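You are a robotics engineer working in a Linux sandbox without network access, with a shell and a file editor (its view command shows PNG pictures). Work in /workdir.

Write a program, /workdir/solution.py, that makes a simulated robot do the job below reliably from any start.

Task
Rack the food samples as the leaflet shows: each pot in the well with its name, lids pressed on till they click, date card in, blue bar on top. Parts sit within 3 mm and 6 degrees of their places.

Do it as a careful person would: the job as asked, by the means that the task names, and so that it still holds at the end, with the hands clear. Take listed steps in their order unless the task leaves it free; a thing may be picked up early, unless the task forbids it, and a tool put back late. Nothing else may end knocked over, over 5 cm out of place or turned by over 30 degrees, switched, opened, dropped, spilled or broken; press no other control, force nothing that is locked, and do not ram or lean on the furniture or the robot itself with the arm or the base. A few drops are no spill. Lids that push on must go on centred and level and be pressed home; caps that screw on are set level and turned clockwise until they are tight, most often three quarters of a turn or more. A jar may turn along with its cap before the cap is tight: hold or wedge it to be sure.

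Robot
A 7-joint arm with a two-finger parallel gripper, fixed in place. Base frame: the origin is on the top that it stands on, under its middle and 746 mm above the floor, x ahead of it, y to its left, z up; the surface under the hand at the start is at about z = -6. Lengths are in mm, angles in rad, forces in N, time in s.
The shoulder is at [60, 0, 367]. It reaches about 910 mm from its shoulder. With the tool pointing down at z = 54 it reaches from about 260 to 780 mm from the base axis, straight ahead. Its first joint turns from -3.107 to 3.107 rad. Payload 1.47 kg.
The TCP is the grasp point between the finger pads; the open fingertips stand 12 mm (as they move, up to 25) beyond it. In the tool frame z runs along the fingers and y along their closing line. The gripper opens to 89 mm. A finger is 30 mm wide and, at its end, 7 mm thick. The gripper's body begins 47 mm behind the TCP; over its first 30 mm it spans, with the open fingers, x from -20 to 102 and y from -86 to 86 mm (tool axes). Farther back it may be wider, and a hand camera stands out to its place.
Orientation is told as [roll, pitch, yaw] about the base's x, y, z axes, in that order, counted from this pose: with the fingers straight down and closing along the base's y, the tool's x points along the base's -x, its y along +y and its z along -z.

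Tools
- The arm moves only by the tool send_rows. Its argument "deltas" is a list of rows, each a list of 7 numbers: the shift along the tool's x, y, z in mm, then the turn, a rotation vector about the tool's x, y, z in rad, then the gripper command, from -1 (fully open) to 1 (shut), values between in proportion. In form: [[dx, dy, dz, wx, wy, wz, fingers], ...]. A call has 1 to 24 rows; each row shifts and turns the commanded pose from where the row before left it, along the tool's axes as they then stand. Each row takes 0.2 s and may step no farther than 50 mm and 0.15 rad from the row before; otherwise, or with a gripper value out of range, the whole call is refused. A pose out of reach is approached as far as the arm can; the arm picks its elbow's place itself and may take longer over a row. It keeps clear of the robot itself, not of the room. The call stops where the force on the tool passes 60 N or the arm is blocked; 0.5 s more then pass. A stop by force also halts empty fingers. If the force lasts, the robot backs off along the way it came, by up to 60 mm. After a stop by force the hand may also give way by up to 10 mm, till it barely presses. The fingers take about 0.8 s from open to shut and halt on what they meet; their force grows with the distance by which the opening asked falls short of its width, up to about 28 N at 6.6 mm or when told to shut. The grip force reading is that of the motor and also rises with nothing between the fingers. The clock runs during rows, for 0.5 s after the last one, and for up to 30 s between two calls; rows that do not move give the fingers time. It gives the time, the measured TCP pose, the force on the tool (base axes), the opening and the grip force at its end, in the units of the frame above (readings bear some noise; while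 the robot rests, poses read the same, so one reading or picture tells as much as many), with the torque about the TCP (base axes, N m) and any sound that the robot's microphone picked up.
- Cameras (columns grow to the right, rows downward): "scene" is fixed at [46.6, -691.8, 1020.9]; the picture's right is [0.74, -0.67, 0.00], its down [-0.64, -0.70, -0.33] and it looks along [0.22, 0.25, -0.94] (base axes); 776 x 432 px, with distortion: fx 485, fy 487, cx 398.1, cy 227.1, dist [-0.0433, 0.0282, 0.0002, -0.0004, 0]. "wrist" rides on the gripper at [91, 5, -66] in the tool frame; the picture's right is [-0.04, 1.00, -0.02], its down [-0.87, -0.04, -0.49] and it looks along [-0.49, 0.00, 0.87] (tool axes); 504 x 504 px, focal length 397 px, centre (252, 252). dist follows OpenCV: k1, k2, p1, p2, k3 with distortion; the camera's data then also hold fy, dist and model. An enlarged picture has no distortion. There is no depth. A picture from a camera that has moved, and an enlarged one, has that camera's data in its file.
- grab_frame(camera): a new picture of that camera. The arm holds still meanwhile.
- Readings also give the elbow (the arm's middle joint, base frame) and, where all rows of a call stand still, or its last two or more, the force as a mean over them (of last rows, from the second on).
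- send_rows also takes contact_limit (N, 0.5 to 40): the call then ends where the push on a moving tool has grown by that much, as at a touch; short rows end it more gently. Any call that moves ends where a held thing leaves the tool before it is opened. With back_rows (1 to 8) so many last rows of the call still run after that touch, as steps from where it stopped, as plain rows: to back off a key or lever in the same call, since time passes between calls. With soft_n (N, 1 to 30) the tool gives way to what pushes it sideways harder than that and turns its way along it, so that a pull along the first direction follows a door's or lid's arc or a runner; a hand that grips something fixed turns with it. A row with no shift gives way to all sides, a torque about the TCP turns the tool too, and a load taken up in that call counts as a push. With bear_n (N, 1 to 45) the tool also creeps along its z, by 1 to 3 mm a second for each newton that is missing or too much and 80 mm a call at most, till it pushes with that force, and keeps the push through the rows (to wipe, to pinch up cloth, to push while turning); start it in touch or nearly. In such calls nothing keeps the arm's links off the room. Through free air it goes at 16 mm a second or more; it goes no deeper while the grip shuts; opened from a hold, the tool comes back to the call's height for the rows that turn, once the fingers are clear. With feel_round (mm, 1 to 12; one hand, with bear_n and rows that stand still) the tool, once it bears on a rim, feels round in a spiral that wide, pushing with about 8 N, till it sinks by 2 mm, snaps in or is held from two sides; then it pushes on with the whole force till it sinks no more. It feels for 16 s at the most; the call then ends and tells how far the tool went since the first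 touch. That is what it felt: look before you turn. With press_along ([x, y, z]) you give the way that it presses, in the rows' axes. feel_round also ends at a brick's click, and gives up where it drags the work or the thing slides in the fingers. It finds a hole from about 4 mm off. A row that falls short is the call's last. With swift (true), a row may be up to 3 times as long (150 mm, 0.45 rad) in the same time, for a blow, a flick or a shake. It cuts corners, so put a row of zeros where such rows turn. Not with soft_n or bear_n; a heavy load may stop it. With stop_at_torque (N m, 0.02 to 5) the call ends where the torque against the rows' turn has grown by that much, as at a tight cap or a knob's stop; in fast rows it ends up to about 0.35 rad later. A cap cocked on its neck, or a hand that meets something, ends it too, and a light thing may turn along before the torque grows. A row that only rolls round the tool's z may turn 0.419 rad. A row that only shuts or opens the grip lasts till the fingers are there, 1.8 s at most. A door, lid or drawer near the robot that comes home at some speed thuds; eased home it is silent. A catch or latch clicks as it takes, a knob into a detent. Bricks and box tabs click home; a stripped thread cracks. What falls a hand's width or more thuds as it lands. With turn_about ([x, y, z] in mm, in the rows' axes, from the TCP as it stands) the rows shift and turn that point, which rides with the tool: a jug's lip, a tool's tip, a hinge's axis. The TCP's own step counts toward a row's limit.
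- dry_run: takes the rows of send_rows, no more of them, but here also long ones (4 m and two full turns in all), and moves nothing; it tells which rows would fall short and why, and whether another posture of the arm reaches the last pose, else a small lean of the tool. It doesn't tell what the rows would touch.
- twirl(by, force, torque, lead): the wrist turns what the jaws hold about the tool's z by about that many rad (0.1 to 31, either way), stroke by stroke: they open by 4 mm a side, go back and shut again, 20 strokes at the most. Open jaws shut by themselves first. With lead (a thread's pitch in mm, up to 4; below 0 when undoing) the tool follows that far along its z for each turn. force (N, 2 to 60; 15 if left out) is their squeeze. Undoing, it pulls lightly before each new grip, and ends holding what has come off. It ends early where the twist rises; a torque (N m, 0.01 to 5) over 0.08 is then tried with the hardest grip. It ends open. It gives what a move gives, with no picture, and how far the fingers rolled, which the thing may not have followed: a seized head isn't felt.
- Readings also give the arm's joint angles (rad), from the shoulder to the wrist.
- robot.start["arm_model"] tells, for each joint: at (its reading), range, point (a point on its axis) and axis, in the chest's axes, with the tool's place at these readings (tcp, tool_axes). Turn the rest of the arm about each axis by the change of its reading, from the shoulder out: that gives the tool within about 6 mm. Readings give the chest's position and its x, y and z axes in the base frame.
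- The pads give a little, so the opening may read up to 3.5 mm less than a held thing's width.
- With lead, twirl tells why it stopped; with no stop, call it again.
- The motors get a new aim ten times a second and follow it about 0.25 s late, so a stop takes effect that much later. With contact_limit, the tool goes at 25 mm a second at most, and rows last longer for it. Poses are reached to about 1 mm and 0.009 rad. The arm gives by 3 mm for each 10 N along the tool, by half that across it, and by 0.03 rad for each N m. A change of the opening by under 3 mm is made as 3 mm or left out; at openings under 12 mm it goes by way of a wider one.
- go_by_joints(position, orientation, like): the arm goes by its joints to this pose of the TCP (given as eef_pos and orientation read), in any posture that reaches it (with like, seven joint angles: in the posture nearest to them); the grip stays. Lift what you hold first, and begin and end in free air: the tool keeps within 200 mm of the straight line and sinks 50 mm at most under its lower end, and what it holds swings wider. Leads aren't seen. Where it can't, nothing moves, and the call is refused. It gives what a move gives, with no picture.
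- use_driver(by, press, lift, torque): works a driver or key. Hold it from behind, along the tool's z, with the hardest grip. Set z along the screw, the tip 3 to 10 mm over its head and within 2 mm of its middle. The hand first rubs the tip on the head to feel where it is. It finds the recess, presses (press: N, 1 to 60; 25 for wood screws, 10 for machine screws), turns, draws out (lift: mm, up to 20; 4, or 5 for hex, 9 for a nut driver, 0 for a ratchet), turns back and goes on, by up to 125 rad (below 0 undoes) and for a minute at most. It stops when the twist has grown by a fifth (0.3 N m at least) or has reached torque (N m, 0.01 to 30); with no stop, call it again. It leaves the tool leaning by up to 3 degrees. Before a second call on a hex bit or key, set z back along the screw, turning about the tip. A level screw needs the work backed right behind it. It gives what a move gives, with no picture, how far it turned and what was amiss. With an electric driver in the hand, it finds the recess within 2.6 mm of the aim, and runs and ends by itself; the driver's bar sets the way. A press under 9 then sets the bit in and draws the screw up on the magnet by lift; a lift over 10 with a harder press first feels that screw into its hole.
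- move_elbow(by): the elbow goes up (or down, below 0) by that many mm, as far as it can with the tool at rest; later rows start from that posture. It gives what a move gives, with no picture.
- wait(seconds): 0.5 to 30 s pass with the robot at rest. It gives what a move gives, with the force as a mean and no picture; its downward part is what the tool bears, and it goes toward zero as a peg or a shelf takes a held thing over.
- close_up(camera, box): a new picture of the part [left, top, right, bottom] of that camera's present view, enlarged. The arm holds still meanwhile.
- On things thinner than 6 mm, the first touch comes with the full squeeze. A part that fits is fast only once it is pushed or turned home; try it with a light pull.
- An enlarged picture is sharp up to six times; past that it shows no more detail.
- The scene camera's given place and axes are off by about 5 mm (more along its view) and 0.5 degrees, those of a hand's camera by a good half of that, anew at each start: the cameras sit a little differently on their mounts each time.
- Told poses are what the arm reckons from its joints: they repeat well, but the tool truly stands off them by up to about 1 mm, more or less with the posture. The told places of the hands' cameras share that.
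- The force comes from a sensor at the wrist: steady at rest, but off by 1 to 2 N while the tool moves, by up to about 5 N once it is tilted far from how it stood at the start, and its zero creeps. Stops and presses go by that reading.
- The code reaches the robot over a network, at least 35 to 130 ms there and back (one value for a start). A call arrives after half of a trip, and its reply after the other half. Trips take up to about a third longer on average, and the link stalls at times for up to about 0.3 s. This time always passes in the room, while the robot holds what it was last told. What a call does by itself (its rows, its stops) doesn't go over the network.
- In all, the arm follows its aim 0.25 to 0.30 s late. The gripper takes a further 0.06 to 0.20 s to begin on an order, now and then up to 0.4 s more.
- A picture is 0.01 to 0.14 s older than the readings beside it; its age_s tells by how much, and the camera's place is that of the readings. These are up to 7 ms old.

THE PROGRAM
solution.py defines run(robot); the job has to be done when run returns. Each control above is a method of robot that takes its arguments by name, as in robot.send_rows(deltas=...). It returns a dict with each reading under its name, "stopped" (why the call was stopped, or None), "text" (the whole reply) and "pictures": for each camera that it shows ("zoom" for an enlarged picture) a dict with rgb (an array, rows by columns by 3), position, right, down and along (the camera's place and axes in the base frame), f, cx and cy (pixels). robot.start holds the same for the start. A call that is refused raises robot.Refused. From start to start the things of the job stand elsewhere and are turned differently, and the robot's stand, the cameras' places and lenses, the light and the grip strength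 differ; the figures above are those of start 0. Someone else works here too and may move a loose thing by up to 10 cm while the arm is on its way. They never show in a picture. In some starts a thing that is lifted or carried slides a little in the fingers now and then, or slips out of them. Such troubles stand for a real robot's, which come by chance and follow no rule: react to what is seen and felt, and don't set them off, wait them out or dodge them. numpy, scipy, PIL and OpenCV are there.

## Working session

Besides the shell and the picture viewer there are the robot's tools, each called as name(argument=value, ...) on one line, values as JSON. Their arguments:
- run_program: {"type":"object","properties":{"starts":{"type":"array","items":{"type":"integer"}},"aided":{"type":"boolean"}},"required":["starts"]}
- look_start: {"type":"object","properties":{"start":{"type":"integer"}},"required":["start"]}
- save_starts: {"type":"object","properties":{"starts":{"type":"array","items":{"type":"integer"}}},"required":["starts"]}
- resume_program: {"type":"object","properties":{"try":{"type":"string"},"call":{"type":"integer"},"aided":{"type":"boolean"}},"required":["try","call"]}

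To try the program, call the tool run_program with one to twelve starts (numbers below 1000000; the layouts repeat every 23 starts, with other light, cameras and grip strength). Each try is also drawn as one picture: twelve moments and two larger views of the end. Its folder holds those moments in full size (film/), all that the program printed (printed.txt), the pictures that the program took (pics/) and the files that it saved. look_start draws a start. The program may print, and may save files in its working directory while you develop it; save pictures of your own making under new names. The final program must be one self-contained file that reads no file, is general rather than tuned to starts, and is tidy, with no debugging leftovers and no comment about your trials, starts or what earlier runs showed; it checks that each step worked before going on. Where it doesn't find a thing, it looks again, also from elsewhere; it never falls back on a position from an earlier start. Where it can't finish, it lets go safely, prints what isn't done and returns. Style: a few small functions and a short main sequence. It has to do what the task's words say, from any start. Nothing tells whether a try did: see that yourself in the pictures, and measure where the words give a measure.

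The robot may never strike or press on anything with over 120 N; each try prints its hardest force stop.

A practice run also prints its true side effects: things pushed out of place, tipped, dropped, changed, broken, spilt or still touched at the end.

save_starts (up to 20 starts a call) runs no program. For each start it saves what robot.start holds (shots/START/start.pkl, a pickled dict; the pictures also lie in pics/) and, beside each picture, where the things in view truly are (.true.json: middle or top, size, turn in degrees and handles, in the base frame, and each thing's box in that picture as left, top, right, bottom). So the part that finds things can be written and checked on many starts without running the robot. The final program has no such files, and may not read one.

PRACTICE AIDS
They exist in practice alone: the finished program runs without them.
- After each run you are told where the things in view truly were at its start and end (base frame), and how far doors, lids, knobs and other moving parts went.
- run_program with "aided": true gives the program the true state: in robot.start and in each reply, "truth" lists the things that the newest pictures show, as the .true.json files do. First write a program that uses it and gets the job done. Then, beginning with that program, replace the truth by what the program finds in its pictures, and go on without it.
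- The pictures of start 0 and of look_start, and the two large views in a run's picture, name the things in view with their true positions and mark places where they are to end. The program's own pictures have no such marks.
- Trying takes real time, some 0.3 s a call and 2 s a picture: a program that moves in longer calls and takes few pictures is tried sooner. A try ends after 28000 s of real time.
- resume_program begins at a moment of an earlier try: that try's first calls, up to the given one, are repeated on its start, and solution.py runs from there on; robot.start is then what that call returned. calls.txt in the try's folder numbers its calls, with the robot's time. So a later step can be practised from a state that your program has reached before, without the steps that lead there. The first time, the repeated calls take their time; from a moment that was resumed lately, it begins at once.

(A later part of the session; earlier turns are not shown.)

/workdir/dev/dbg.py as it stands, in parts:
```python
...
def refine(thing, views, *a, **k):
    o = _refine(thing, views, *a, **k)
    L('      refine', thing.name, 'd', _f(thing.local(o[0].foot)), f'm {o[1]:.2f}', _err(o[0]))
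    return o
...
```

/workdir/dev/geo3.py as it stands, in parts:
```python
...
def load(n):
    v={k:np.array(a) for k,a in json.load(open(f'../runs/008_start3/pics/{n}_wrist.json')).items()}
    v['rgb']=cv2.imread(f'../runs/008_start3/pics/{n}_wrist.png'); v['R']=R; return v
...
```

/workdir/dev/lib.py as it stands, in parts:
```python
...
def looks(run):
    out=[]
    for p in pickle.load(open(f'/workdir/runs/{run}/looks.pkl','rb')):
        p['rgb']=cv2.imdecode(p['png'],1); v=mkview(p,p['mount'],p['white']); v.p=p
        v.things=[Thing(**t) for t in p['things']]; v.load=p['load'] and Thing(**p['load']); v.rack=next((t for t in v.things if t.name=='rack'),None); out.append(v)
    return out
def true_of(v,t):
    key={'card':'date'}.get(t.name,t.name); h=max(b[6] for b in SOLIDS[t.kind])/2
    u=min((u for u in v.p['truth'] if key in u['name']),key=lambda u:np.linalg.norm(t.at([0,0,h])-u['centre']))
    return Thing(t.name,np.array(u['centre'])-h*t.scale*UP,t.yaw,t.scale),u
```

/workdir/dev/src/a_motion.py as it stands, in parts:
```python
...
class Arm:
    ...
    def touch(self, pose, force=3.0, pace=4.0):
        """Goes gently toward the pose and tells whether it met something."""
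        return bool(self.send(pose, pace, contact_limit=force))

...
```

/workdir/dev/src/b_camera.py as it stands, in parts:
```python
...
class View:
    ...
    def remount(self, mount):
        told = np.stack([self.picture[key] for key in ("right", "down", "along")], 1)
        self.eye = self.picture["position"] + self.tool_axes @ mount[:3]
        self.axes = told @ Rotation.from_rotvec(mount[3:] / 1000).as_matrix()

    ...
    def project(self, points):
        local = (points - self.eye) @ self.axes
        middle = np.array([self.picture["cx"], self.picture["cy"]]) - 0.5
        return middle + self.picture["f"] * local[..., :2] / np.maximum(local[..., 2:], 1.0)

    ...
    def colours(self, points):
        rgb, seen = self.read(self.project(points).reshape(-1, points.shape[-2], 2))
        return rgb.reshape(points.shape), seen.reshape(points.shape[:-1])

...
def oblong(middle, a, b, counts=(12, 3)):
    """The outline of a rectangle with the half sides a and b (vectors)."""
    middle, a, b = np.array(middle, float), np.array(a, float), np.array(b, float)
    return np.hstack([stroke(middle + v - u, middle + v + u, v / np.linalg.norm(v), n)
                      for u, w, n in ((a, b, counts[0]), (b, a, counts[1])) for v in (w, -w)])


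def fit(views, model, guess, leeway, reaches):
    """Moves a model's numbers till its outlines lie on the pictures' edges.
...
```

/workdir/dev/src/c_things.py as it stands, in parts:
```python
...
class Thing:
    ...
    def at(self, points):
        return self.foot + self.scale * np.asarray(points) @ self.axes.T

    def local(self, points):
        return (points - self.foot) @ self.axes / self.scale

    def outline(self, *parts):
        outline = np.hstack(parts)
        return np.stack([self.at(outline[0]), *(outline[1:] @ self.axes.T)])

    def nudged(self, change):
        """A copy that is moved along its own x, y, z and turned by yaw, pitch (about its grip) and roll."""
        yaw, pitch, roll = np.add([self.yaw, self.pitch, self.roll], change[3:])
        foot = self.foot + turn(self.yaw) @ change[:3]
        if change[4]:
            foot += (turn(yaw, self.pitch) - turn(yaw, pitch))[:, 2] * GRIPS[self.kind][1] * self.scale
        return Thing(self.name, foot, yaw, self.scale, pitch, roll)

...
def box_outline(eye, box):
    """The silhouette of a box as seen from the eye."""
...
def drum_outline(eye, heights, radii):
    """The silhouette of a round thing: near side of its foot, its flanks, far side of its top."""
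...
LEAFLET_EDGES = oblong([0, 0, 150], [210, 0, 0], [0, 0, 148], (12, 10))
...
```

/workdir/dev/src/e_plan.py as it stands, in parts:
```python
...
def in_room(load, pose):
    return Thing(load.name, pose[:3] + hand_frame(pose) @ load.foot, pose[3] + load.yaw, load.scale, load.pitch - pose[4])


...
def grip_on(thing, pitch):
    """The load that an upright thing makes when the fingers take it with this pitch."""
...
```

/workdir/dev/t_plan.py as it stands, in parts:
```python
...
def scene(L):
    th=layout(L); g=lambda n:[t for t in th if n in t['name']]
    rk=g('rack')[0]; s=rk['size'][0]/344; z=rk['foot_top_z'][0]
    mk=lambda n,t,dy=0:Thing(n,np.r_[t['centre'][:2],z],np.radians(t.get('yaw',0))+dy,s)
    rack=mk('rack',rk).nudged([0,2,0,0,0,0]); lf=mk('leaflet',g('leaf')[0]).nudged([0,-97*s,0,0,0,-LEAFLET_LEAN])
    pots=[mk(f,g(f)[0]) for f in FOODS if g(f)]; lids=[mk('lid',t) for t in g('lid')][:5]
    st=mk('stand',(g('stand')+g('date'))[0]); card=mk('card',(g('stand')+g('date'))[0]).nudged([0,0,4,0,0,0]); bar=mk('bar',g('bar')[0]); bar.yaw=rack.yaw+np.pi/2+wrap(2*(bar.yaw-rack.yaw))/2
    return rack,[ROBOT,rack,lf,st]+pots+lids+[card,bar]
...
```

View /workdir/dev/m.png

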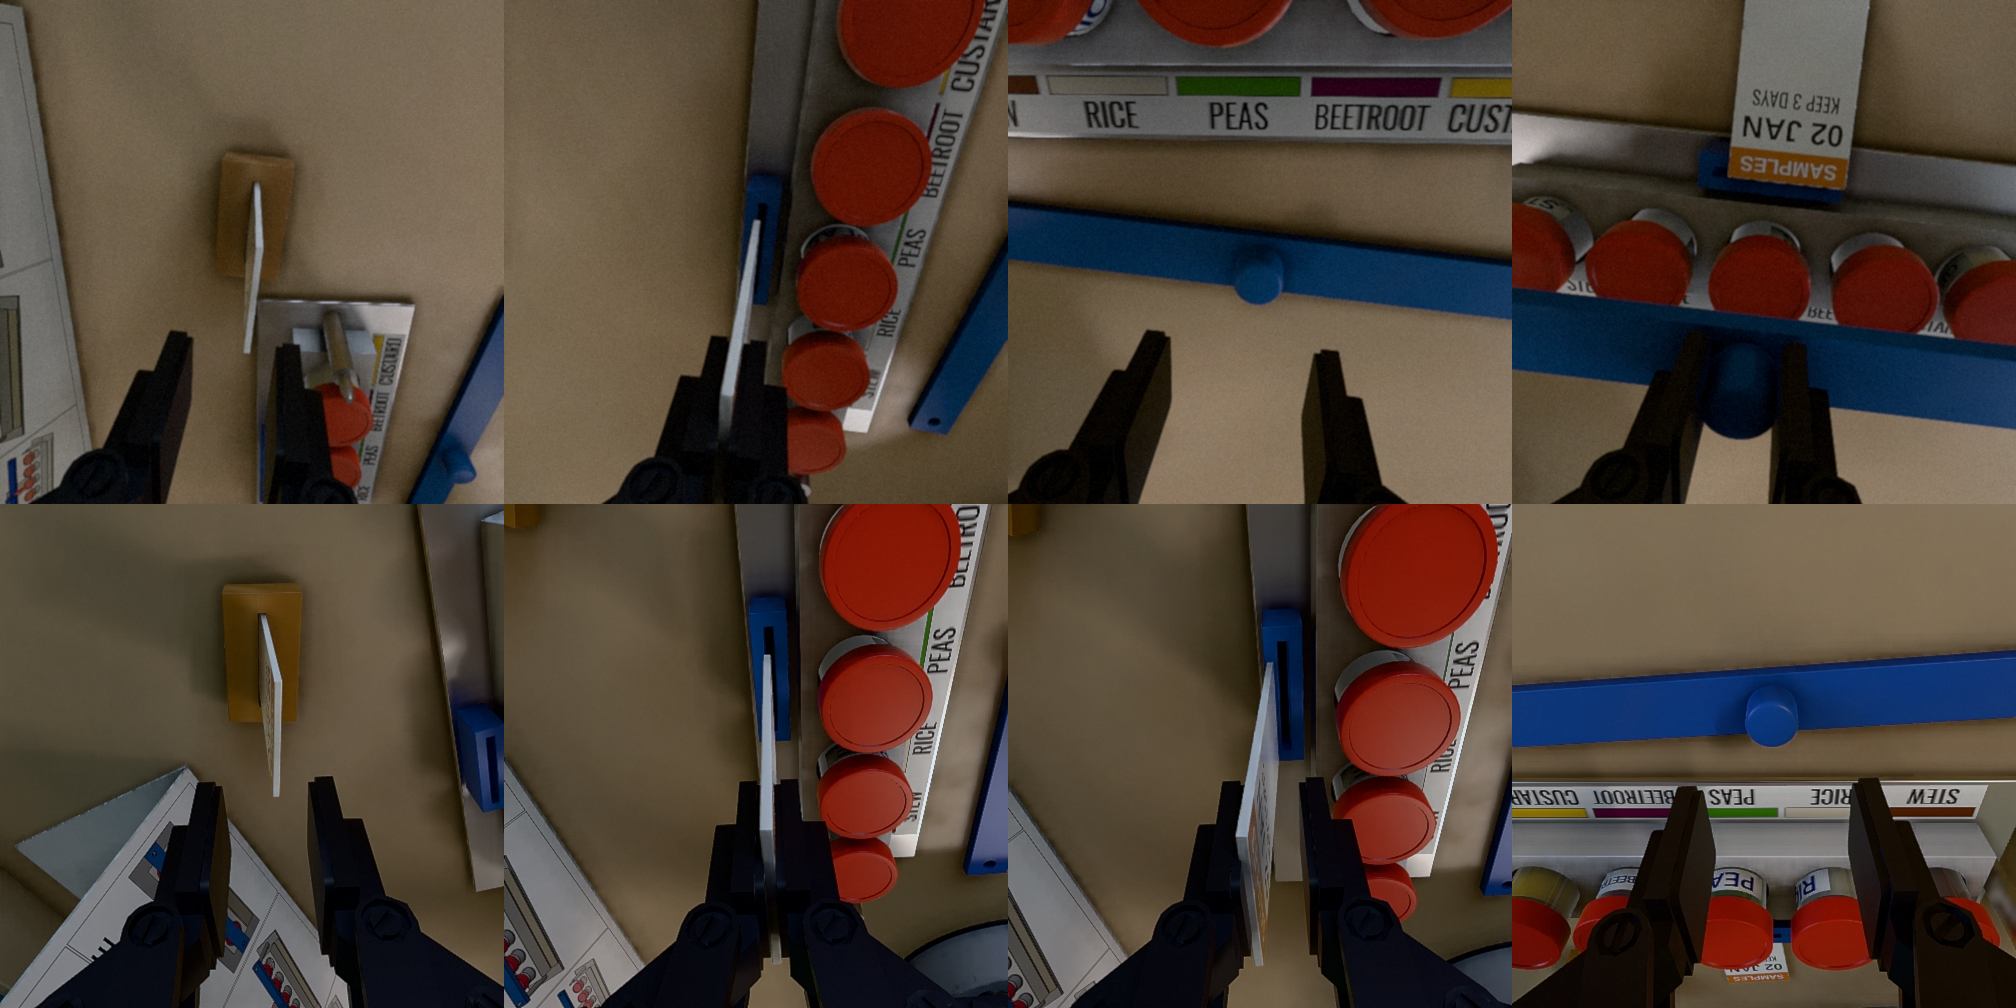

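```bash
cd /workdir/dev; ls ../runs; cat > t2.py <<'E'
from lib import *
for f in sorted(glob.glob('/workdir/runs/%s/looks.pkl'%sys.argv[1])):
    run=f.split('/')[-2]; out=[]
    for i,v in enumerate(looks(run)):
        if v.load:
            held=in_room(grip_on(v.load,round(v.p['pose'][4],1)),v.p['pose'])
            try: t,u=true_of(v,held)
            except ValueError: continue
            d=held.local(t.foot)
            out.append(f"{held.name[:3]}{np.round(d).astype(int).tolist()}{u['tilt'] or ''}".replace(' ',''))
    print(run,*out)
E
python3 t2.py '01[2-5]*'
```

```text
002_start1
006_start3
007_start3
008_start3
009_start3
010_start12
010_start15
010_start16
010_start21
011_start0
011_start1
011_start10
011_start14
011_start18
011_start2
011_start22
011_start4
011_start44
011_start5
011_start6
011_start8
012_start12
012_start3
012_start7
012_start9
013_start21
013_start22
013_start6
013_start7
014_start21
015_start21
015_start6
015_start7
012_start12 ste[-3,-1,1] ric[0,-1,1] pea[0,-1,2] bee[2,0,1] cus[-2,0,1] lid[1,-1,1]
012_start3 ste[0,0,-1]1 ric[0,1,-1] pea[-1,1,-2] bee[0,0,-2] cus[-3,0,-2] cus[0,0,-1] lid[2,1,-2]
012_start7 ste[-1,0,0] ste[-1,0,0]1 ste[0,0,0]1 ric[0,1,1] pea[-1,1,1] bee[-1,1,1] cus[0,1,1] lid[0,0,2]
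012_start9 ste[0,-1,-1] ric[0,0,0] pea[0,-1,1] bee[0,0,0] cus[1,0,1] lid[0,0,0]
013_start21 ste[0,1,-1] ric[1,0,-1] pea[1,0,-1] pea[2,0,-1] bee[1,1,0] bee[2,0,-1]
013_start22 ste[3,2,1] ric[0,1,2] pea[1,2,2] bee[-2,0,0] bee[0,2,1] cus[0,0,2]
013_start6 ste[-1,0,-2] ste[6,0,-2]12 ste[0,0,-2] ric[1,0,-1] pea[1,0,-1] bee[-3,0,-1] bee[0,0,-1] cus[0,-1,-11] lid[-2,0,-2] lid[0,0,-1]
013_start7 ste[-2,0,1] ric[0,1,1] pea[0,1,1] bee[-1,1,1] cus[1,1,1] lid[0,1,1]
015_start21 ste[1,0,0] ric[2,0,0] pea[1,1,0] bee[0,1,0] cus[2,0,0] lid[0,0,0] lid[2,0,0] lid[1,0,-1] lid[1,1,0] lid[1,0,0] car[-1,0,0]
015_start6 ste[-1,0,-1] ric[-1,0,-1] pea[1,0,0] bee[0,0,0] cus[0,0,-1] lid[0,-1,0] lid[1,0,-1] lid[-1,0,0] lid[-1,0,0] lid[-1,-1,0] car[-1,-1,0]
015_start7 ste[-1,0,2] ric[1,0,1] pea[0,1,2] bee[1,1,2] cus[0,1,-2] lid[0,1,2] lid[-1,0,1] lid[1,0,2] lid[0,0,2] lid[-1,0,1] car[-2,0,1] car[-10,1,1]10 car[-10,0,-2]11 bar[1,-1,1]
```

```bash
cd /workdir; ls runs/00[1-4]*/pics | head -30; python3 - <<'E'
import json,glob
for s in (0,1,23,46):
    for f in glob.glob(f'/workdir/shots/{s}/pics/*scene.true.json'):
        d=json.load(open(f))
        d=d if isinstance(d,list) else d.get('things',d)
        print(s,[(t['name'],t.get('yaw')) for t in d])
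print(d[:3])
E
```

```text
000_scene.json
000_scene.png
000_wrist.json
000_wrist.png
0 [('sample rack', -79.0), ('stew sample pot', 37.0), ('peas sample pot', -46.0), ('beetroot sample pot', -102.0), ('custard sample pot', 34.0), ('date card', -103.0), ('keeper bar', -77.0), ('pot lid', -53.0), ('pot lid', -14.0), ('pot lid', -23.0), ('pot lid', -56.0), ('pot lid', 114.0), ('card stand', -103.0)]
1 [('sample rack', 6.0), ('stew sample pot', 119.0), ('rice sample pot', 47.0), ('peas sample pot', -46.0), ('beetroot sample pot', 87.0), ('custard sample pot', 128.0), ('date card', 32.0), ('keeper bar', -2.0), ('pot lid', -101.0), ('pot lid', 46.0), ('pot lid', -96.0), ('pot lid', 88.0), ('pot lid', -147.0), ('card stand', 32.0), ('leaflet', 11.0)]
23 [('sample rack', -79.0), ('stew sample pot', 37.0), ('rice sample pot', -99.0), ('peas sample pot', -46.0), ('beetroot sample pot', -102.0), ('custard sample pot', 34.0), ('date card', -103.0), ('keeper bar', -77.0), ('pot lid', -53.0), ('pot lid', -14.0), ('pot lid', -23.0), ('pot lid', -56.0), ('pot lid', 114.0), ('leaflet', -86.0), ('card stand', -103.0)]
46 [('sample rack', -79.0), ('stew sample pot', 37.0), ('rice sample pot', -99.0), ('peas sample pot', -46.0), ('beetroot sample pot', -102.0), ('custard sample pot', 34.0), ('date card', -103.0), ('keeper bar', -77.0), ('pot lid', -53.0), ('pot lid', -14.0), ('pot lid', -23.0), ('pot lid', -56.0), ('pot lid', 114.0), ('leaflet', -86.0), ('card stand', -103.0)]
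[{'name': 'sample rack', 'centre': [253.0, -333.0, 40.0], 'size': [355.0, 124.0, 92.0], 'yaw': -79.0, 'tilt': 0, 'foot_top_z': [-6.0, 86.0], 'box': [276, 174, 479, 295]}, {'name': 'stew sample pot', 'centre': [359.0, -131.0, 23.0], 'size': [43.0, 43.0, 58.0], 'yaw': 37.0, 'tilt': 0, 'foot_top_z': [-6.0, 52.0], 'box': [247, 173, 275, 206]}, {'name': 'rice sample pot', 'centre': [192.0, -103.0, 23.0], 'size': [43.0, 43.0, 58.0], 'yaw': -99.0, 'tilt': 0, 'foot_top_z': [-6.0, 52.0], 'box': [236, 262, 267, 294]}]
```

```bash
cd /workdir/dev; ls *.png ../runs/002_start1 ../runs/006_start3/pics ../runs/007_start3/pics | head -60; cat > t1.py <<'E'
from lib import *
best=[]
for run in ('015_start7','015_start21','015_start6','013_start22','012_start3','012_start9','012_start12'):
    L=looks(run); lf=[t for t in L[-1].things if t.name=='leaflet'][0]
    for i,v in enumerate(L):
        pts=lf.at(LEAFLET_EDGES[0]); seen=v.colours(pts)[1].mean()
        best.append((seen*cv2.contourArea(cv2.convexHull(v.project(pts).astype(np.float32))) if seen>.9 else 0,run,i,v,lf))
best.sort(key=lambda b:-b[0]); print([b[:3] for b in best[:4]])
_,_,_,v,lf=best[0]
X,Z=np.meshgrid(np.arange(-210,210,.33),np.arange(297,0,-.33))
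im=v.colours(lf.at(np.dstack([X,0*X,Z])))[0]
cv2.imwrite('m.png',np.clip(im*1.4,0,255).astype(np.uint8)[...,::-1])
E
python3 t1.py
```

```text
m.png
sc0.png
sc1.png
sc2.png
sc3.png

../runs/002_start1:
pics

../runs/006_start3/pics:
000_scene.json
000_scene.png
000_wrist.json
000_wrist.png
001_zoom.json
001_zoom.png
002_zoom.json
002_zoom.png
005_wrist.json
005_wrist.png
006_zoom.json
006_zoom.png
007_zoom.json
007_zoom.png
008_zoom.json
008_zoom.png
009_zoom.json
009_zoom.png
012_zoom.json
012_zoom.png
014_wrist.json
014_wrist.png
016_wrist.json
016_wrist.png
018_wrist.json
018_wrist.png
021_wrist.json
021_wrist.png

../runs/007_start3/pics:
000_scene.json
000_scene.png
000_wrist.json
000_wrist.png
003_wrist.json
003_wrist.png
006_wrist.json
006_wrist.png
008_wrist.json
008_wrist.png
010_wrist.json
010_wrist.png
013_wrist.json
013_wrist.png
015_wrist.json
015_wrist.png
017_wrist.json
017_wrist.png
019_wrist.json
019_wrist.png
[(np.float64(33110.5875237305), '015_start7', 0), (0, '015_start7', 1), (0, '015_start7', 2), (0, '015_start7', 3)]
```

View /workdir/dev/m.png

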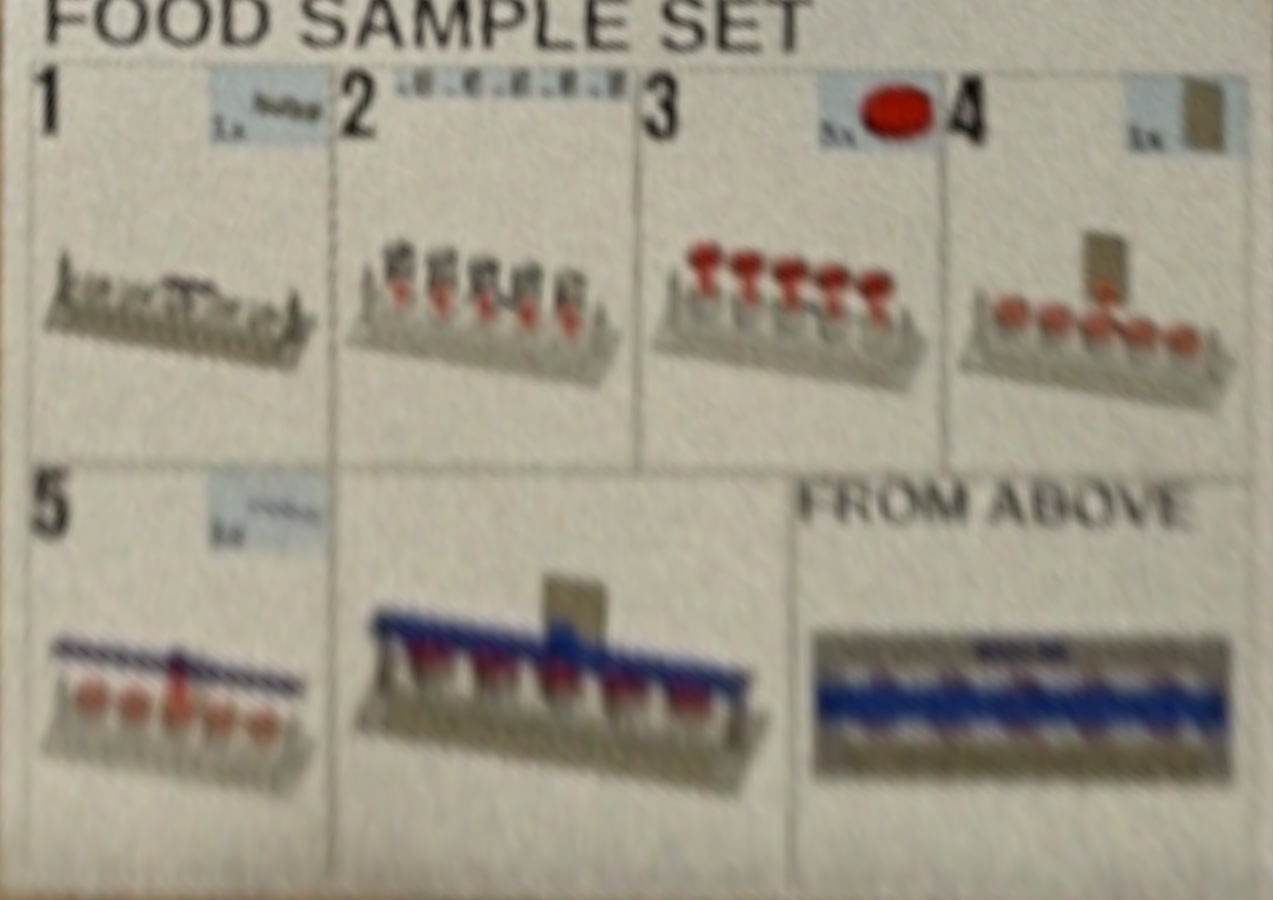

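```bash
cd /workdir; grep -n -A16 "^press" runs/015_start6/log.txt | cut -c1-200 | sed -E 's/ q\[[^]]*\]//' | sed -n 1,34p; grep -n -B3 -A3 "feel_round" runs/015_start6/log.txt | cut -c1-300 | sed -E 's/ q\[[^]]*\]//'; cat runs/015_start6/printed.txt; ls runs/015_start6; grep -n -i "stop" runs/015_start6/calls.txt | head
```

```text
378:press lid
379-    #177 send 1  t284 [253.6 -133.9 129.4] [0.0 -0.1 1.47] F[-0.0 0.0 1.0] w0.0/20  
380-    #178 send 9  t286 [248.5 -130.7 110.8] [0.0 -0.3 2.36] F[-0.0 0.0 1.0] w0.0/21  
381-lower
382-    #179 send 8 {'contact_limit': 4.0} t289 [248.8 -130.4 98.8] [0.0 -0.3 2.36] F[-0.0 -0.0 2.0] w0.0/19  STOP stopped in row 7: the force on the tool changed by 
383-  -> above 0.4
384-    #180 send 5  t290 [249.9 -131.3 97.7] [0.0 -0.3 2.36] F[-4.0 3.0 23.0] w0.0/19  
385-    #181 send 2  t291 [249.8 -131.2 96.8] [0.0 -0.3 2.36] F[-8.0 4.0 34.0] w0.0/19 snap 
386-    #182 send 5  t293 [248.9 -130.4 139.6] [0.0 -0.3 2.36] F[-0.0 -0.0 1.0] w0.0/20  
387-  -> pressed [-8.5, 3.6, 33.6]
388-bring lid
389-approach lid lid
390-    #183 send 1  t295 [249.0 -130.4 139.5] [0.0 -0.3 2.36] F[-0.0 -0.0 1.0] w70.8/0  
391-plan_grasp lid lid
392-  -> [341.27 -466.3 25.03 -2.88 0.0] stretch 478 spin -1.9 
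393-    #184 send 18  t299 [342.5 -466.7 95.7] [0.0 0.0 0.26] F[-0.0 0.0 1.0] w71.3/0  
394-    #185 send 1  t300 [342.3 -466.4 95.3] [0.0 0.0 0.27] F[-0.0 0.0 1.0] w70.8/0  
--
436:press lid
437-    #202 send 1  t341 [241.8 -193.7 112.6] [0.0 -0.0 1.45] F[-0.0 0.0 0.0] w0.0/20  
438-    #203 send 3  t342 [244.5 -194.9 103.5] [0.0 -0.01 1.57] F[-0.0 0.0 1.0] w0.0/21  
439-lower
440-    #204 send 8 {'contact_limit': 4.0} t344 [244.7 -194.8 95.2] [0.0 -0.0 1.57] F[0.0 -0.0 2.0] w0.0/19  STOP stopped in row 6: the force on the tool changed by a
441-  -> above 3.5
442-    #205 send 5  t346 [247.9 -197.3 94.3] [0.01 -0.02 1.57] F[1.0 1.0 1.0] w0.0/19 snap STOP stopped in row 5: the force on the tool passed its limit at 72 N (the
443-    #206 send 4  t348 [243.1 -193.8 137.2] [-0.0 -0.0 1.57] F[-0.0 0.0 0.0] w0.0/20  
444-  -> pressed [0.6, 1.0, 1.1]
445-bring lid
446-approach lid lid
447-    #207 send 1  t349 [243.2 -193.9 137.0] [0.0 -0.0 1.57] F[0.0 0.0 0.0] w71.5/0  
448-plan_grasp lid lid
449-  -> [81.84 -449.41 25.03 -1.57 0.0] stretch 386 spin -0.0 
450-    #208 send 11  t352 [408.0 -370.6 346.8] [0.0 0.0 2.33] F[-0.0 0.0 1.0] w71.5/0  
451-    #209 go_b 0  t356 [84.9 -509.6 344.6] [-0.0 0.0 1.62] F[-0.0 0.0 1.0] w71.5/0  
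425-lower
426-    #195 send 11 {'contact_limit': 4.0} t316 [246.0 -194.0 91.3] [0.0 -0.0 1.46] F[-1.0 0.0 0.0] w48.7/20  STOP stopped in row 5: the force on the tool changed by as much as was asked; the commanded pose now lies on the row's line, as far along as the tool got
427-  -> above 7.7
428:    #196 send 3 {'bear_n': 6, 'feel_round': 4} t334 [244.4 -193.7 79.8] [0.0 -0.0 1.45] F[1.0 1.0 7.0] w48.5/19  
429-release
430-    #197 send 1  t336 [244.5 -193.7 79.8] [0.0 -0.0 1.45] F[-0.0 0.0 1.0] w60.7/0  
431-    #198 send 3  t337 [241.7 -193.7 112.5] [0.0 -0.0 1.45] F[-0.0 0.0 1.0] w60.7/0  
--
605-lower
606-    #275 send 11 {'contact_limit': 4.0} t458 [226.8 -371.0 90.9] [0.0 0.0 1.46] F[-0.0 0.0 1.0] w48.7/19  STOP stopped in row 5: the force on the tool changed by as much as was asked; the commanded pose now lies on the row's line, as far along as the tool got
607-  -> above 8.1
608:    #276 send 3 {'bear_n': 6, 'feel_round': 4} t460 [226.7 -371.9 83.1] [-0.0 0.01 1.46] F[-0.0 0.0 1.0] w48.7/18  STOP stopped in row 3: it sank and bears again, or is held from two sides; the commanded pose is now the measured one
609-release
610-    #277 send 1  t462 [226.8 -371.9 83.0] [-0.0 0.01 1.46] F[-0.0 -0.0 1.0] w60.7/0  
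611-    #278 send 4  t463 [226.8 -372.2 127.8] [-0.0 0.01 1.46] F[-0.0 0.0 0.0] w60.7/0  
Stopped: the bar is not in its place. Not done: bar.
calls.txt
film
film.png
log.txt
looks.pkl
pics
printed.txt
solution.py
```

```bash
cd /workdir; grep -h -B8 -A14 "left the tool" runs/013_start6/log.txt | grep -v refine | cut -c1-220 | sed -E 's/ q\[[^]]*\]//' | head -40; for r in 015_start7 015_start21 015_start6; do grep -A12 "^release" runs/$r/log.txt | grep -A1 "look" | grep refine | sed -E 's/ +refine //; s/tilt.*true/t/' | awk '{printf "%s | ", $0} END {print ""}'; done
```

```text
stew d [2.0 0.4 1.9] m 0.71 err[1.6 -1.0 0.7] t 0 | rice d [1.3 -0.8 2.2] m 0.70 err[1.3 -0.3 1.0] t 0 | peas d [0.2 -0.2 -0.0] m 0.62 err[0.1 -0.8 -1.1] t 0 | beetroot d [1.9 -0.8 2.5] m 0.64 err[1.8 -1.0 1.2] t 0 | custard d [0.7 -0.1 1.3] m 0.77 err[0.5 -1.3 0.1] t 0 | lid d [-0.2 0.6 0.4] m 0.95 err[-0.2 -0.2 -1.5] t 0 | lid d [-0.0 -1.1 0.1] m 0.91 err[-0.0 -0.5 -1.9] t 0 | lid d [0.7 -1.5 0.8] m 0.93 err[0.3 -1.0 -1.2] t 0 | lid d [0.6 1.2 0.3] m 0.93 err[0.6 0.1 0.3] t 0 | lid d [-0.6 -0.3 0.8] m 0.84 err[0.3 -0.5 -1.2] t 0 | card d [-4.7 -0.7 -6.0] m 0.45 err[-12.2 -27.6 27.6] t 63 dyaw -2.3 | bar d [-3.4 0.0 -4.3] m 0.95 err[-3.2 -0.8 -5.6] t 0 dyaw 0.7 | 
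stew d [1.5 0.1 1.4] m 0.68 err[0.6 -0.6 0.9] t 0 | rice d [0.3 0.1 0.7] m 0.78 err[-0.6 -0.6 0.2] t 0 | peas d [1.9 -0.4 2.4] m 0.68 err[0.9 -0.9 1.8] t 0 | beetroot d [1.7 -0.0 1.8] m 0.66 err[0.8 -0.5 1.3] t 0 | custard d [1.3 0.5 0.6] m 0.78 err[0.5 -0.9 0.2] t 0 | lid d [-1.3 -1.2 0.3] m 0.98 err[-0.7 -0.5 -0.6] t 0 | lid d [-0.1 -0.8 -0.0] m 0.95 err[-1.6 -0.2 -0.9] t 0 | lid d [0.2 -0.3 -0.2] m 0.89 err[-1.5 -0.0 -1.0] t 0 | lid d [1.2 0.1 -0.3] m 0.93 err[-1.8 -0.4 -1.1] t 0 | card d [-4.3 -0.3 -2.6] m 0.74 err[-1.4 -8.9 -27.2] t 4 dyaw 0.9 | 
stew d [1.0 0.4 1.7] m 0.68 err[2.7 -0.1 2.0] t 0 | rice d [0.9 -0.4 2.1] m 0.69 err[1.9 0.1 2.4] t 0 | peas d [1.8 -0.1 1.7] m 0.68 err[2.2 -0.4 2.0] t 0 | beetroot d [1.4 0.2 1.7] m 0.70 err[2.2 0.1 2.0] t 0 | custard d [2.5 1.0 2.2] m 0.74 err[3.8 0.1 2.5] t 0 | lid d [0.1 -0.4 0.1] m 0.98 err[0.5 0.5 0.5] t 0 | lid d [-1.0 -1.3 0.2] m 0.84 err[-0.1 0.6 0.6] t 0 | lid d [-0.6 0.3 0.3] m 0.91 err[0.5 0.8 0.7] t 0 | lid d [-0.4 0.4 0.3] m 0.93 err[0.6 0.5 0.7] t 0 | lid d [0.2 0.4 0.0] m 0.98 err[-0.1 0.2 0.4] t 0 | card d [0.1 0.6 0.6] m 0.60 err[0.8 -0.4 0.2] t 2 dyaw -0.7 | 
```

```bash
cd /workdir; grep -l -E "left the|slipped" runs/01[2-5]*/log.txt; grep -h -B10 -A10 -m1 -E "left the|slipped" runs/013_start6/log.txt | grep -v refine | cut -c1-220 | sed -E 's/ q\[[^]]*\]//' | head -40; grep -n -B14 -m1 "load custard" runs/013_start6/log.txt | grep -v refine | cut -c1-200;  grep -A12 "^take custard" runs/013_start6/log.txt | cut -c1-170
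```

```text
runs/012_start12/log.txt
386-check_load
400:  -> load custard [-0.9 0.0 -65.8] err[-0.7 0.5 0.1] tilt 0.8/0.0 true 0
take custard custard
    #161 send 1  t270 [292.0 267.4 114.7] [-0.0 0.01 -2.35] F[-1.0 -0.0 0.0] w64.8 q[0.9 0.1 -0.0 2.7 0.0 0.4 0.1]  
    #162 send 13 {'contact_limit': 8.0} t273 [292.0 267.6 55.2] [-0.0 0.01 -2.36] F[-0.0 -0.0 1.0] w64.8 q[0.9 0.3 -0.1 2.6 0.1 0.2 -0.0]  
    #163 send 1  t275 [291.8 267.4 55.6] [-0.0 0.01 -2.36] F[-0.0 -0.0 1.0] w39.1 q[0.9 0.3 -0.1 2.6 0.1 0.2 -0.0]  
    #164 send 1  t276 [292.0 267.8 63.1] [-0.0 0.01 -2.36] F[-1.0 0.0 0.0] w39.1 q[0.9 0.3 -0.1 2.7 0.1 0.2 -0.0]  
insert custard
    #165 send 24  t281 [425.6 -122.5 87.2] [-0.01 0.0 2.48] F[-0.0 0.0 0.0] w38.4 q[0.2 0.3 -0.5 2.5 0.5 0.4 -0.0]  
    #166 send 17  t286 [228.6 -370.4 103.7] [0.0 -0.0 1.46] F[-0.0 -0.0 -0.0] w38.4 q[-0.3 0.4 -0.8 2.4 0.6 0.5 0.1]  
    #167 send 1  t286 [228.5 -370.1 103.5] [0.0 -0.0 1.46] F[-0.0 -0.0 0.0] w38.4 q[-0.3 0.4 -0.8 2.4 0.6 0.5 0.1]  
      moved custard sample pot [291.0, 267.0, 28.0] [228.0, -370.0, 66.0] tilt 0
    look 33 #168
check_load
      refine custard d [0.2 -1.3 -0.0] m 0.39 err[0.2 -0.8 11.3] tilt 0.1/0.0 true 0
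```

```bash
cd /workdir; grep -h -B10 -A16 -m1 -E "left the|slipped" runs/012_start12/log.txt | grep -v refine | cut -c1-250 | sed -E 's/ q\[[^]]*\]//' | head -40
```

```text
    look 28 #132
recognise lid
  -> err[0.0 1.2 -1.4] tilt 0.0/0.0 true 0
take lid lid
    #133 send 1  t212 [496.4 539.5 83.8] [0.0 0.0 -2.36] F[-0.0 -0.0 -0.0] w67.6  
    #134 send 13 {'contact_limit': 8.0} t215 [496.5 540.2 24.9] [0.0 0.0 -2.36] F[-0.0 0.0 0.0] w67.6  
    #135 send 1  t217 [496.6 540.1 24.8] [0.0 0.0 -2.36] F[-0.0 -0.0 0.0] w45.2  
    #136 send 1  t218 [496.1 539.5 31.8] [0.0 0.0 -2.36] F[-0.0 -1.0 -0.0] w45.2  
insert lid
    #137 send 22  t220 [442.1 515.4 129.9] [0.0 0.01 -2.48] F[-1.0 0.0 -0.0] w0.0  STOP stopped in row 4: the held thing left the tool; the commanded pose is now the measured one
!! TROUBLE in insert the hand did not arrive (stopped in row 4: the held thing left the tool; the commanded pose is now the measured one)
recover
release
    #138 send 1  t221 [442.2 515.2 129.9] [0.0 0.01 -2.48] F[0.0 -0.0 0.0] w57.5  
    #139 send 4  t223 [441.9 515.9 174.2] [-0.0 0.01 -2.48] F[0.0 -0.0 0.0] w57.5  
    #140 send 1  t224 [442.0 516.1 174.3] [-0.0 0.01 -2.48] F[-0.0 -1.0 -0.0] w67.6  
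    #141 send 3  t225 [441.7 516.4 213.7] [-0.0 0.01 -2.48] F[-0.0 -0.0 -0.0] w67.6  
approach lid lid
    #142 send 1  t226 [441.7 516.5 213.7] [-0.0 0.01 -2.48] F[0.0 -0.0 0.0] w67.6  
plan_grasp lid lid
  -> [442.32 515.57 23.92 -0.26 0.0] stretch 574 spin -1.2 
    #143 send 9  t229 [442.5 516.7 94.5] [0.0 -0.0 2.88] F[-0.0 -0.0 -0.0] w67.6  
    #144 send 1  t231 [442.1 515.5 93.4] [0.0 -0.0 2.88] F[0.0 -0.0 -0.0] w67.6  
    look 29 #145
recognise lid
```

```bash
cd /workdir/dev
cat ed.py; cat > t3.py <<'E'
from lib import *
# fit the plate's and strips' sizes on calibration views
for run in ('015_start7','015_start21','015_start6','013_start22','012_start3'):
    L=looks(run); rack=L[-1].rack; m=L[-1].p['mount']
    vs=[v for v in L if v.rack is None][-5:]
    for v in vs: v.remount(m)
    def model(a,v): 
        eye=rack.local(v.eye)
        return [(rack.outline(box_outline(eye,(0,a[0],a[1],a[2],0,a[3],a[4]))),any_step)]
    a,mt=fit(vs,model,[-2,172,60,0,4],[2,2,2,1,1],(3,2,1.2))
    def model2(a,v): return [(rack.outline(*[oblong([58*i,a[0],a[1]],[a[2],0,0],[0,a[3],0],(4,3)) for i in range(-2,3)]),any_step)]
    b,mt2=fit(vs,model2,[-38.2,7,27,3.8],[2,2,2,1],(2,1.5,1))
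    print(run,a,round(mt,2),b,round(mt2,2))
for run in ('015_start7','015_start21','015_start6'):
    L=looks(run)
    v=[v for v in L if v.tag=='recognise' and 42<v.p['opening']<46][0]
    bar,u=true_of(v,[t for t in v.things if t.name=='bar'][0]); bar=refine(bar,[v],(8,0,0,.1,0,0))[0]
    def model(a,v):
        t=bar.nudged([0,a[0],0,0,0,0]); return [(t.outline(drum_outline(bar.local(v.eye),(9,a[1]),(a[2],a[3]))),any_step)]
    print(run,fit([v],model,[0,30.5,11.8,11.5],[3,1,1,1],(3,2,1)))
E
python3 t3.py
```

```text
def sub(f,*pairs):
    p='/workdir/dev/'+f; s=open(p).read()
    for a,b in zip(pairs[::2],pairs[1::2]):
        assert s.count(a)==1,(f,s.count(a),a[:70]); s=s.replace(a,b)
    open(p,'w').write(s)
def func(f,name,new):
    """replace a def (top-level or method) by new text"""
    import re
    p='/workdir/dev/'+f; s=open(p).read(); m=re.search(r'^( *)def '+name+r'\(',s,re.M); ind=m.group(1)
    e=re.compile(r'\n+(?=^ {0,%d}\S)|\n*\Z'%len(ind),re.M).search(s,m.end())
    open(p,'w').write(s[:m.start()]+new.strip('\n')+s[e.start():] if new.strip() else s[:m.start()]+s[e.end():])Traceback (most recent call last):
  File "/workdir/dev/t3.py", line 10, in <module>
    a,mt=fit(vs,model,[-2,172,60,0,4],[2,2,2,1,1],(3,2,1.2))
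         ~~~^^^^^^^^^^^^^^^^^^^^^^^^^^^^^^^^^^^^^^^^^^^^^^^^
  File "<string>", line 318, in fit
    return func(*args, **kwargs)
    result = trf(vector_fun.fun, vector_fun.jac, x0, f0, J0, lb, ub, ftol, xtol,
                 gtol, max_nfev, x_scale, loss_function, tr_solver,
                 tr_options.copy(), verbose, callback=callback_wrapped)
    return trf_no_bounds(
        fun, jac, x0, f0, J0, ftol, xtol, gtol, max_nfev, x_scale,
        loss_function, tr_solver, tr_options, verbose, callback=callback)
    f_new = fun(x_new)
    self._update_fun()
    ~~~~~~~~~~~~~~~~^^
    self.f = self.fun_wrapped(xp_copy(self.x))
             ~~~~~~~~~~~~~~~~^^^^^^^^^^^^^^^^^
    return np.atleast_1d(self.fun(x))
                         ~~~~~~~~^^^
    return self.f(x, *self.args, **self.kwargs)
           ~~~~~~^^^^^^^^^^^^^^^^^^^^^^^^^^^^^^
  File "<string>", line 315, in costs
  File "<string>", line 310, in misses
ValueError: operands could not be broadcast together with shapes (124,2) (128,2) 
```

```bash
cd /workdir/dev; sed -i 's/box_outline(eye,(0,a\[0\],a\[1\],a\[2\],0,a\[3\],a\[4\]))/oblong([0,a[0],a[4]],[a[1],0,0],[0,a[2],0],(30,12))/' t3.py; python3 t3.py
```

```text
015_start7 [ -1.64 172.11  59.56   0.     5.86] 0.92 [-38.44   7.53  26.53   3.14] 0.7
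015_start21 [ -1.41 171.95  59.51   0.     5.73] 0.93 [-38.48   7.76  26.54   3.5 ] 0.63
015_start6 [ -1.59 172.37  59.61   0.     5.22] 0.9 [-38.66   7.76  26.7    3.56] 0.71
013_start22 [ -1.55 172.4   59.85   0.     5.36] 0.94 [-38.44   7.35  26.45   3.19] 0.65
012_start3 [ -1.42 171.72  59.61   0.     6.83] 0.91 [-38.32   8.13  26.44   3.29] 0.65Traceback (most recent call last):
  File "/workdir/dev/t3.py", line 20, in <module>
    print(run,fit([v],model,[0,30.5,11.8,11.5],[3,1,1,1],(3,2,1)))
              ~~~^^^^^^^^^^^^^^^^^^^^^^^^^^^^^^^^^^^^^^^^^^^^^^^^
  File "<string>", line 318, in fit
    return func(*args, **kwargs)
    result = trf(vector_fun.fun, vector_fun.jac, x0, f0, J0, lb, ub, ftol, xtol,
                 gtol, max_nfev, x_scale, loss_function, tr_solver,
                 tr_options.copy(), verbose, callback=callback_wrapped)
    return trf_no_bounds(
        fun, jac, x0, f0, J0, ftol, xtol, gtol, max_nfev, x_scale,
        loss_function, tr_solver, tr_options, verbose, callback=callback)
    f_new = fun(x_new)
    self._update_fun()
    ~~~~~~~~~~~~~~~~^^
    self.f = self.fun_wrapped(xp_copy(self.x))
             ~~~~~~~~~~~~~~~~^^^^^^^^^^^^^^^^^
    return np.atleast_1d(self.fun(x))
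                         ~~~~~~~~^^^
    return self.f(x, *self.args, **self.kwargs)
           ~~~~~~^^^^^^^^^^^^^^^^^^^^^^^^^^^^^^
  File "<string>", line 315, in costs
  File "<string>", line 310, in misses
ValueError: operands could not be broadcast together with shapes (50,2) (52,2) 
```

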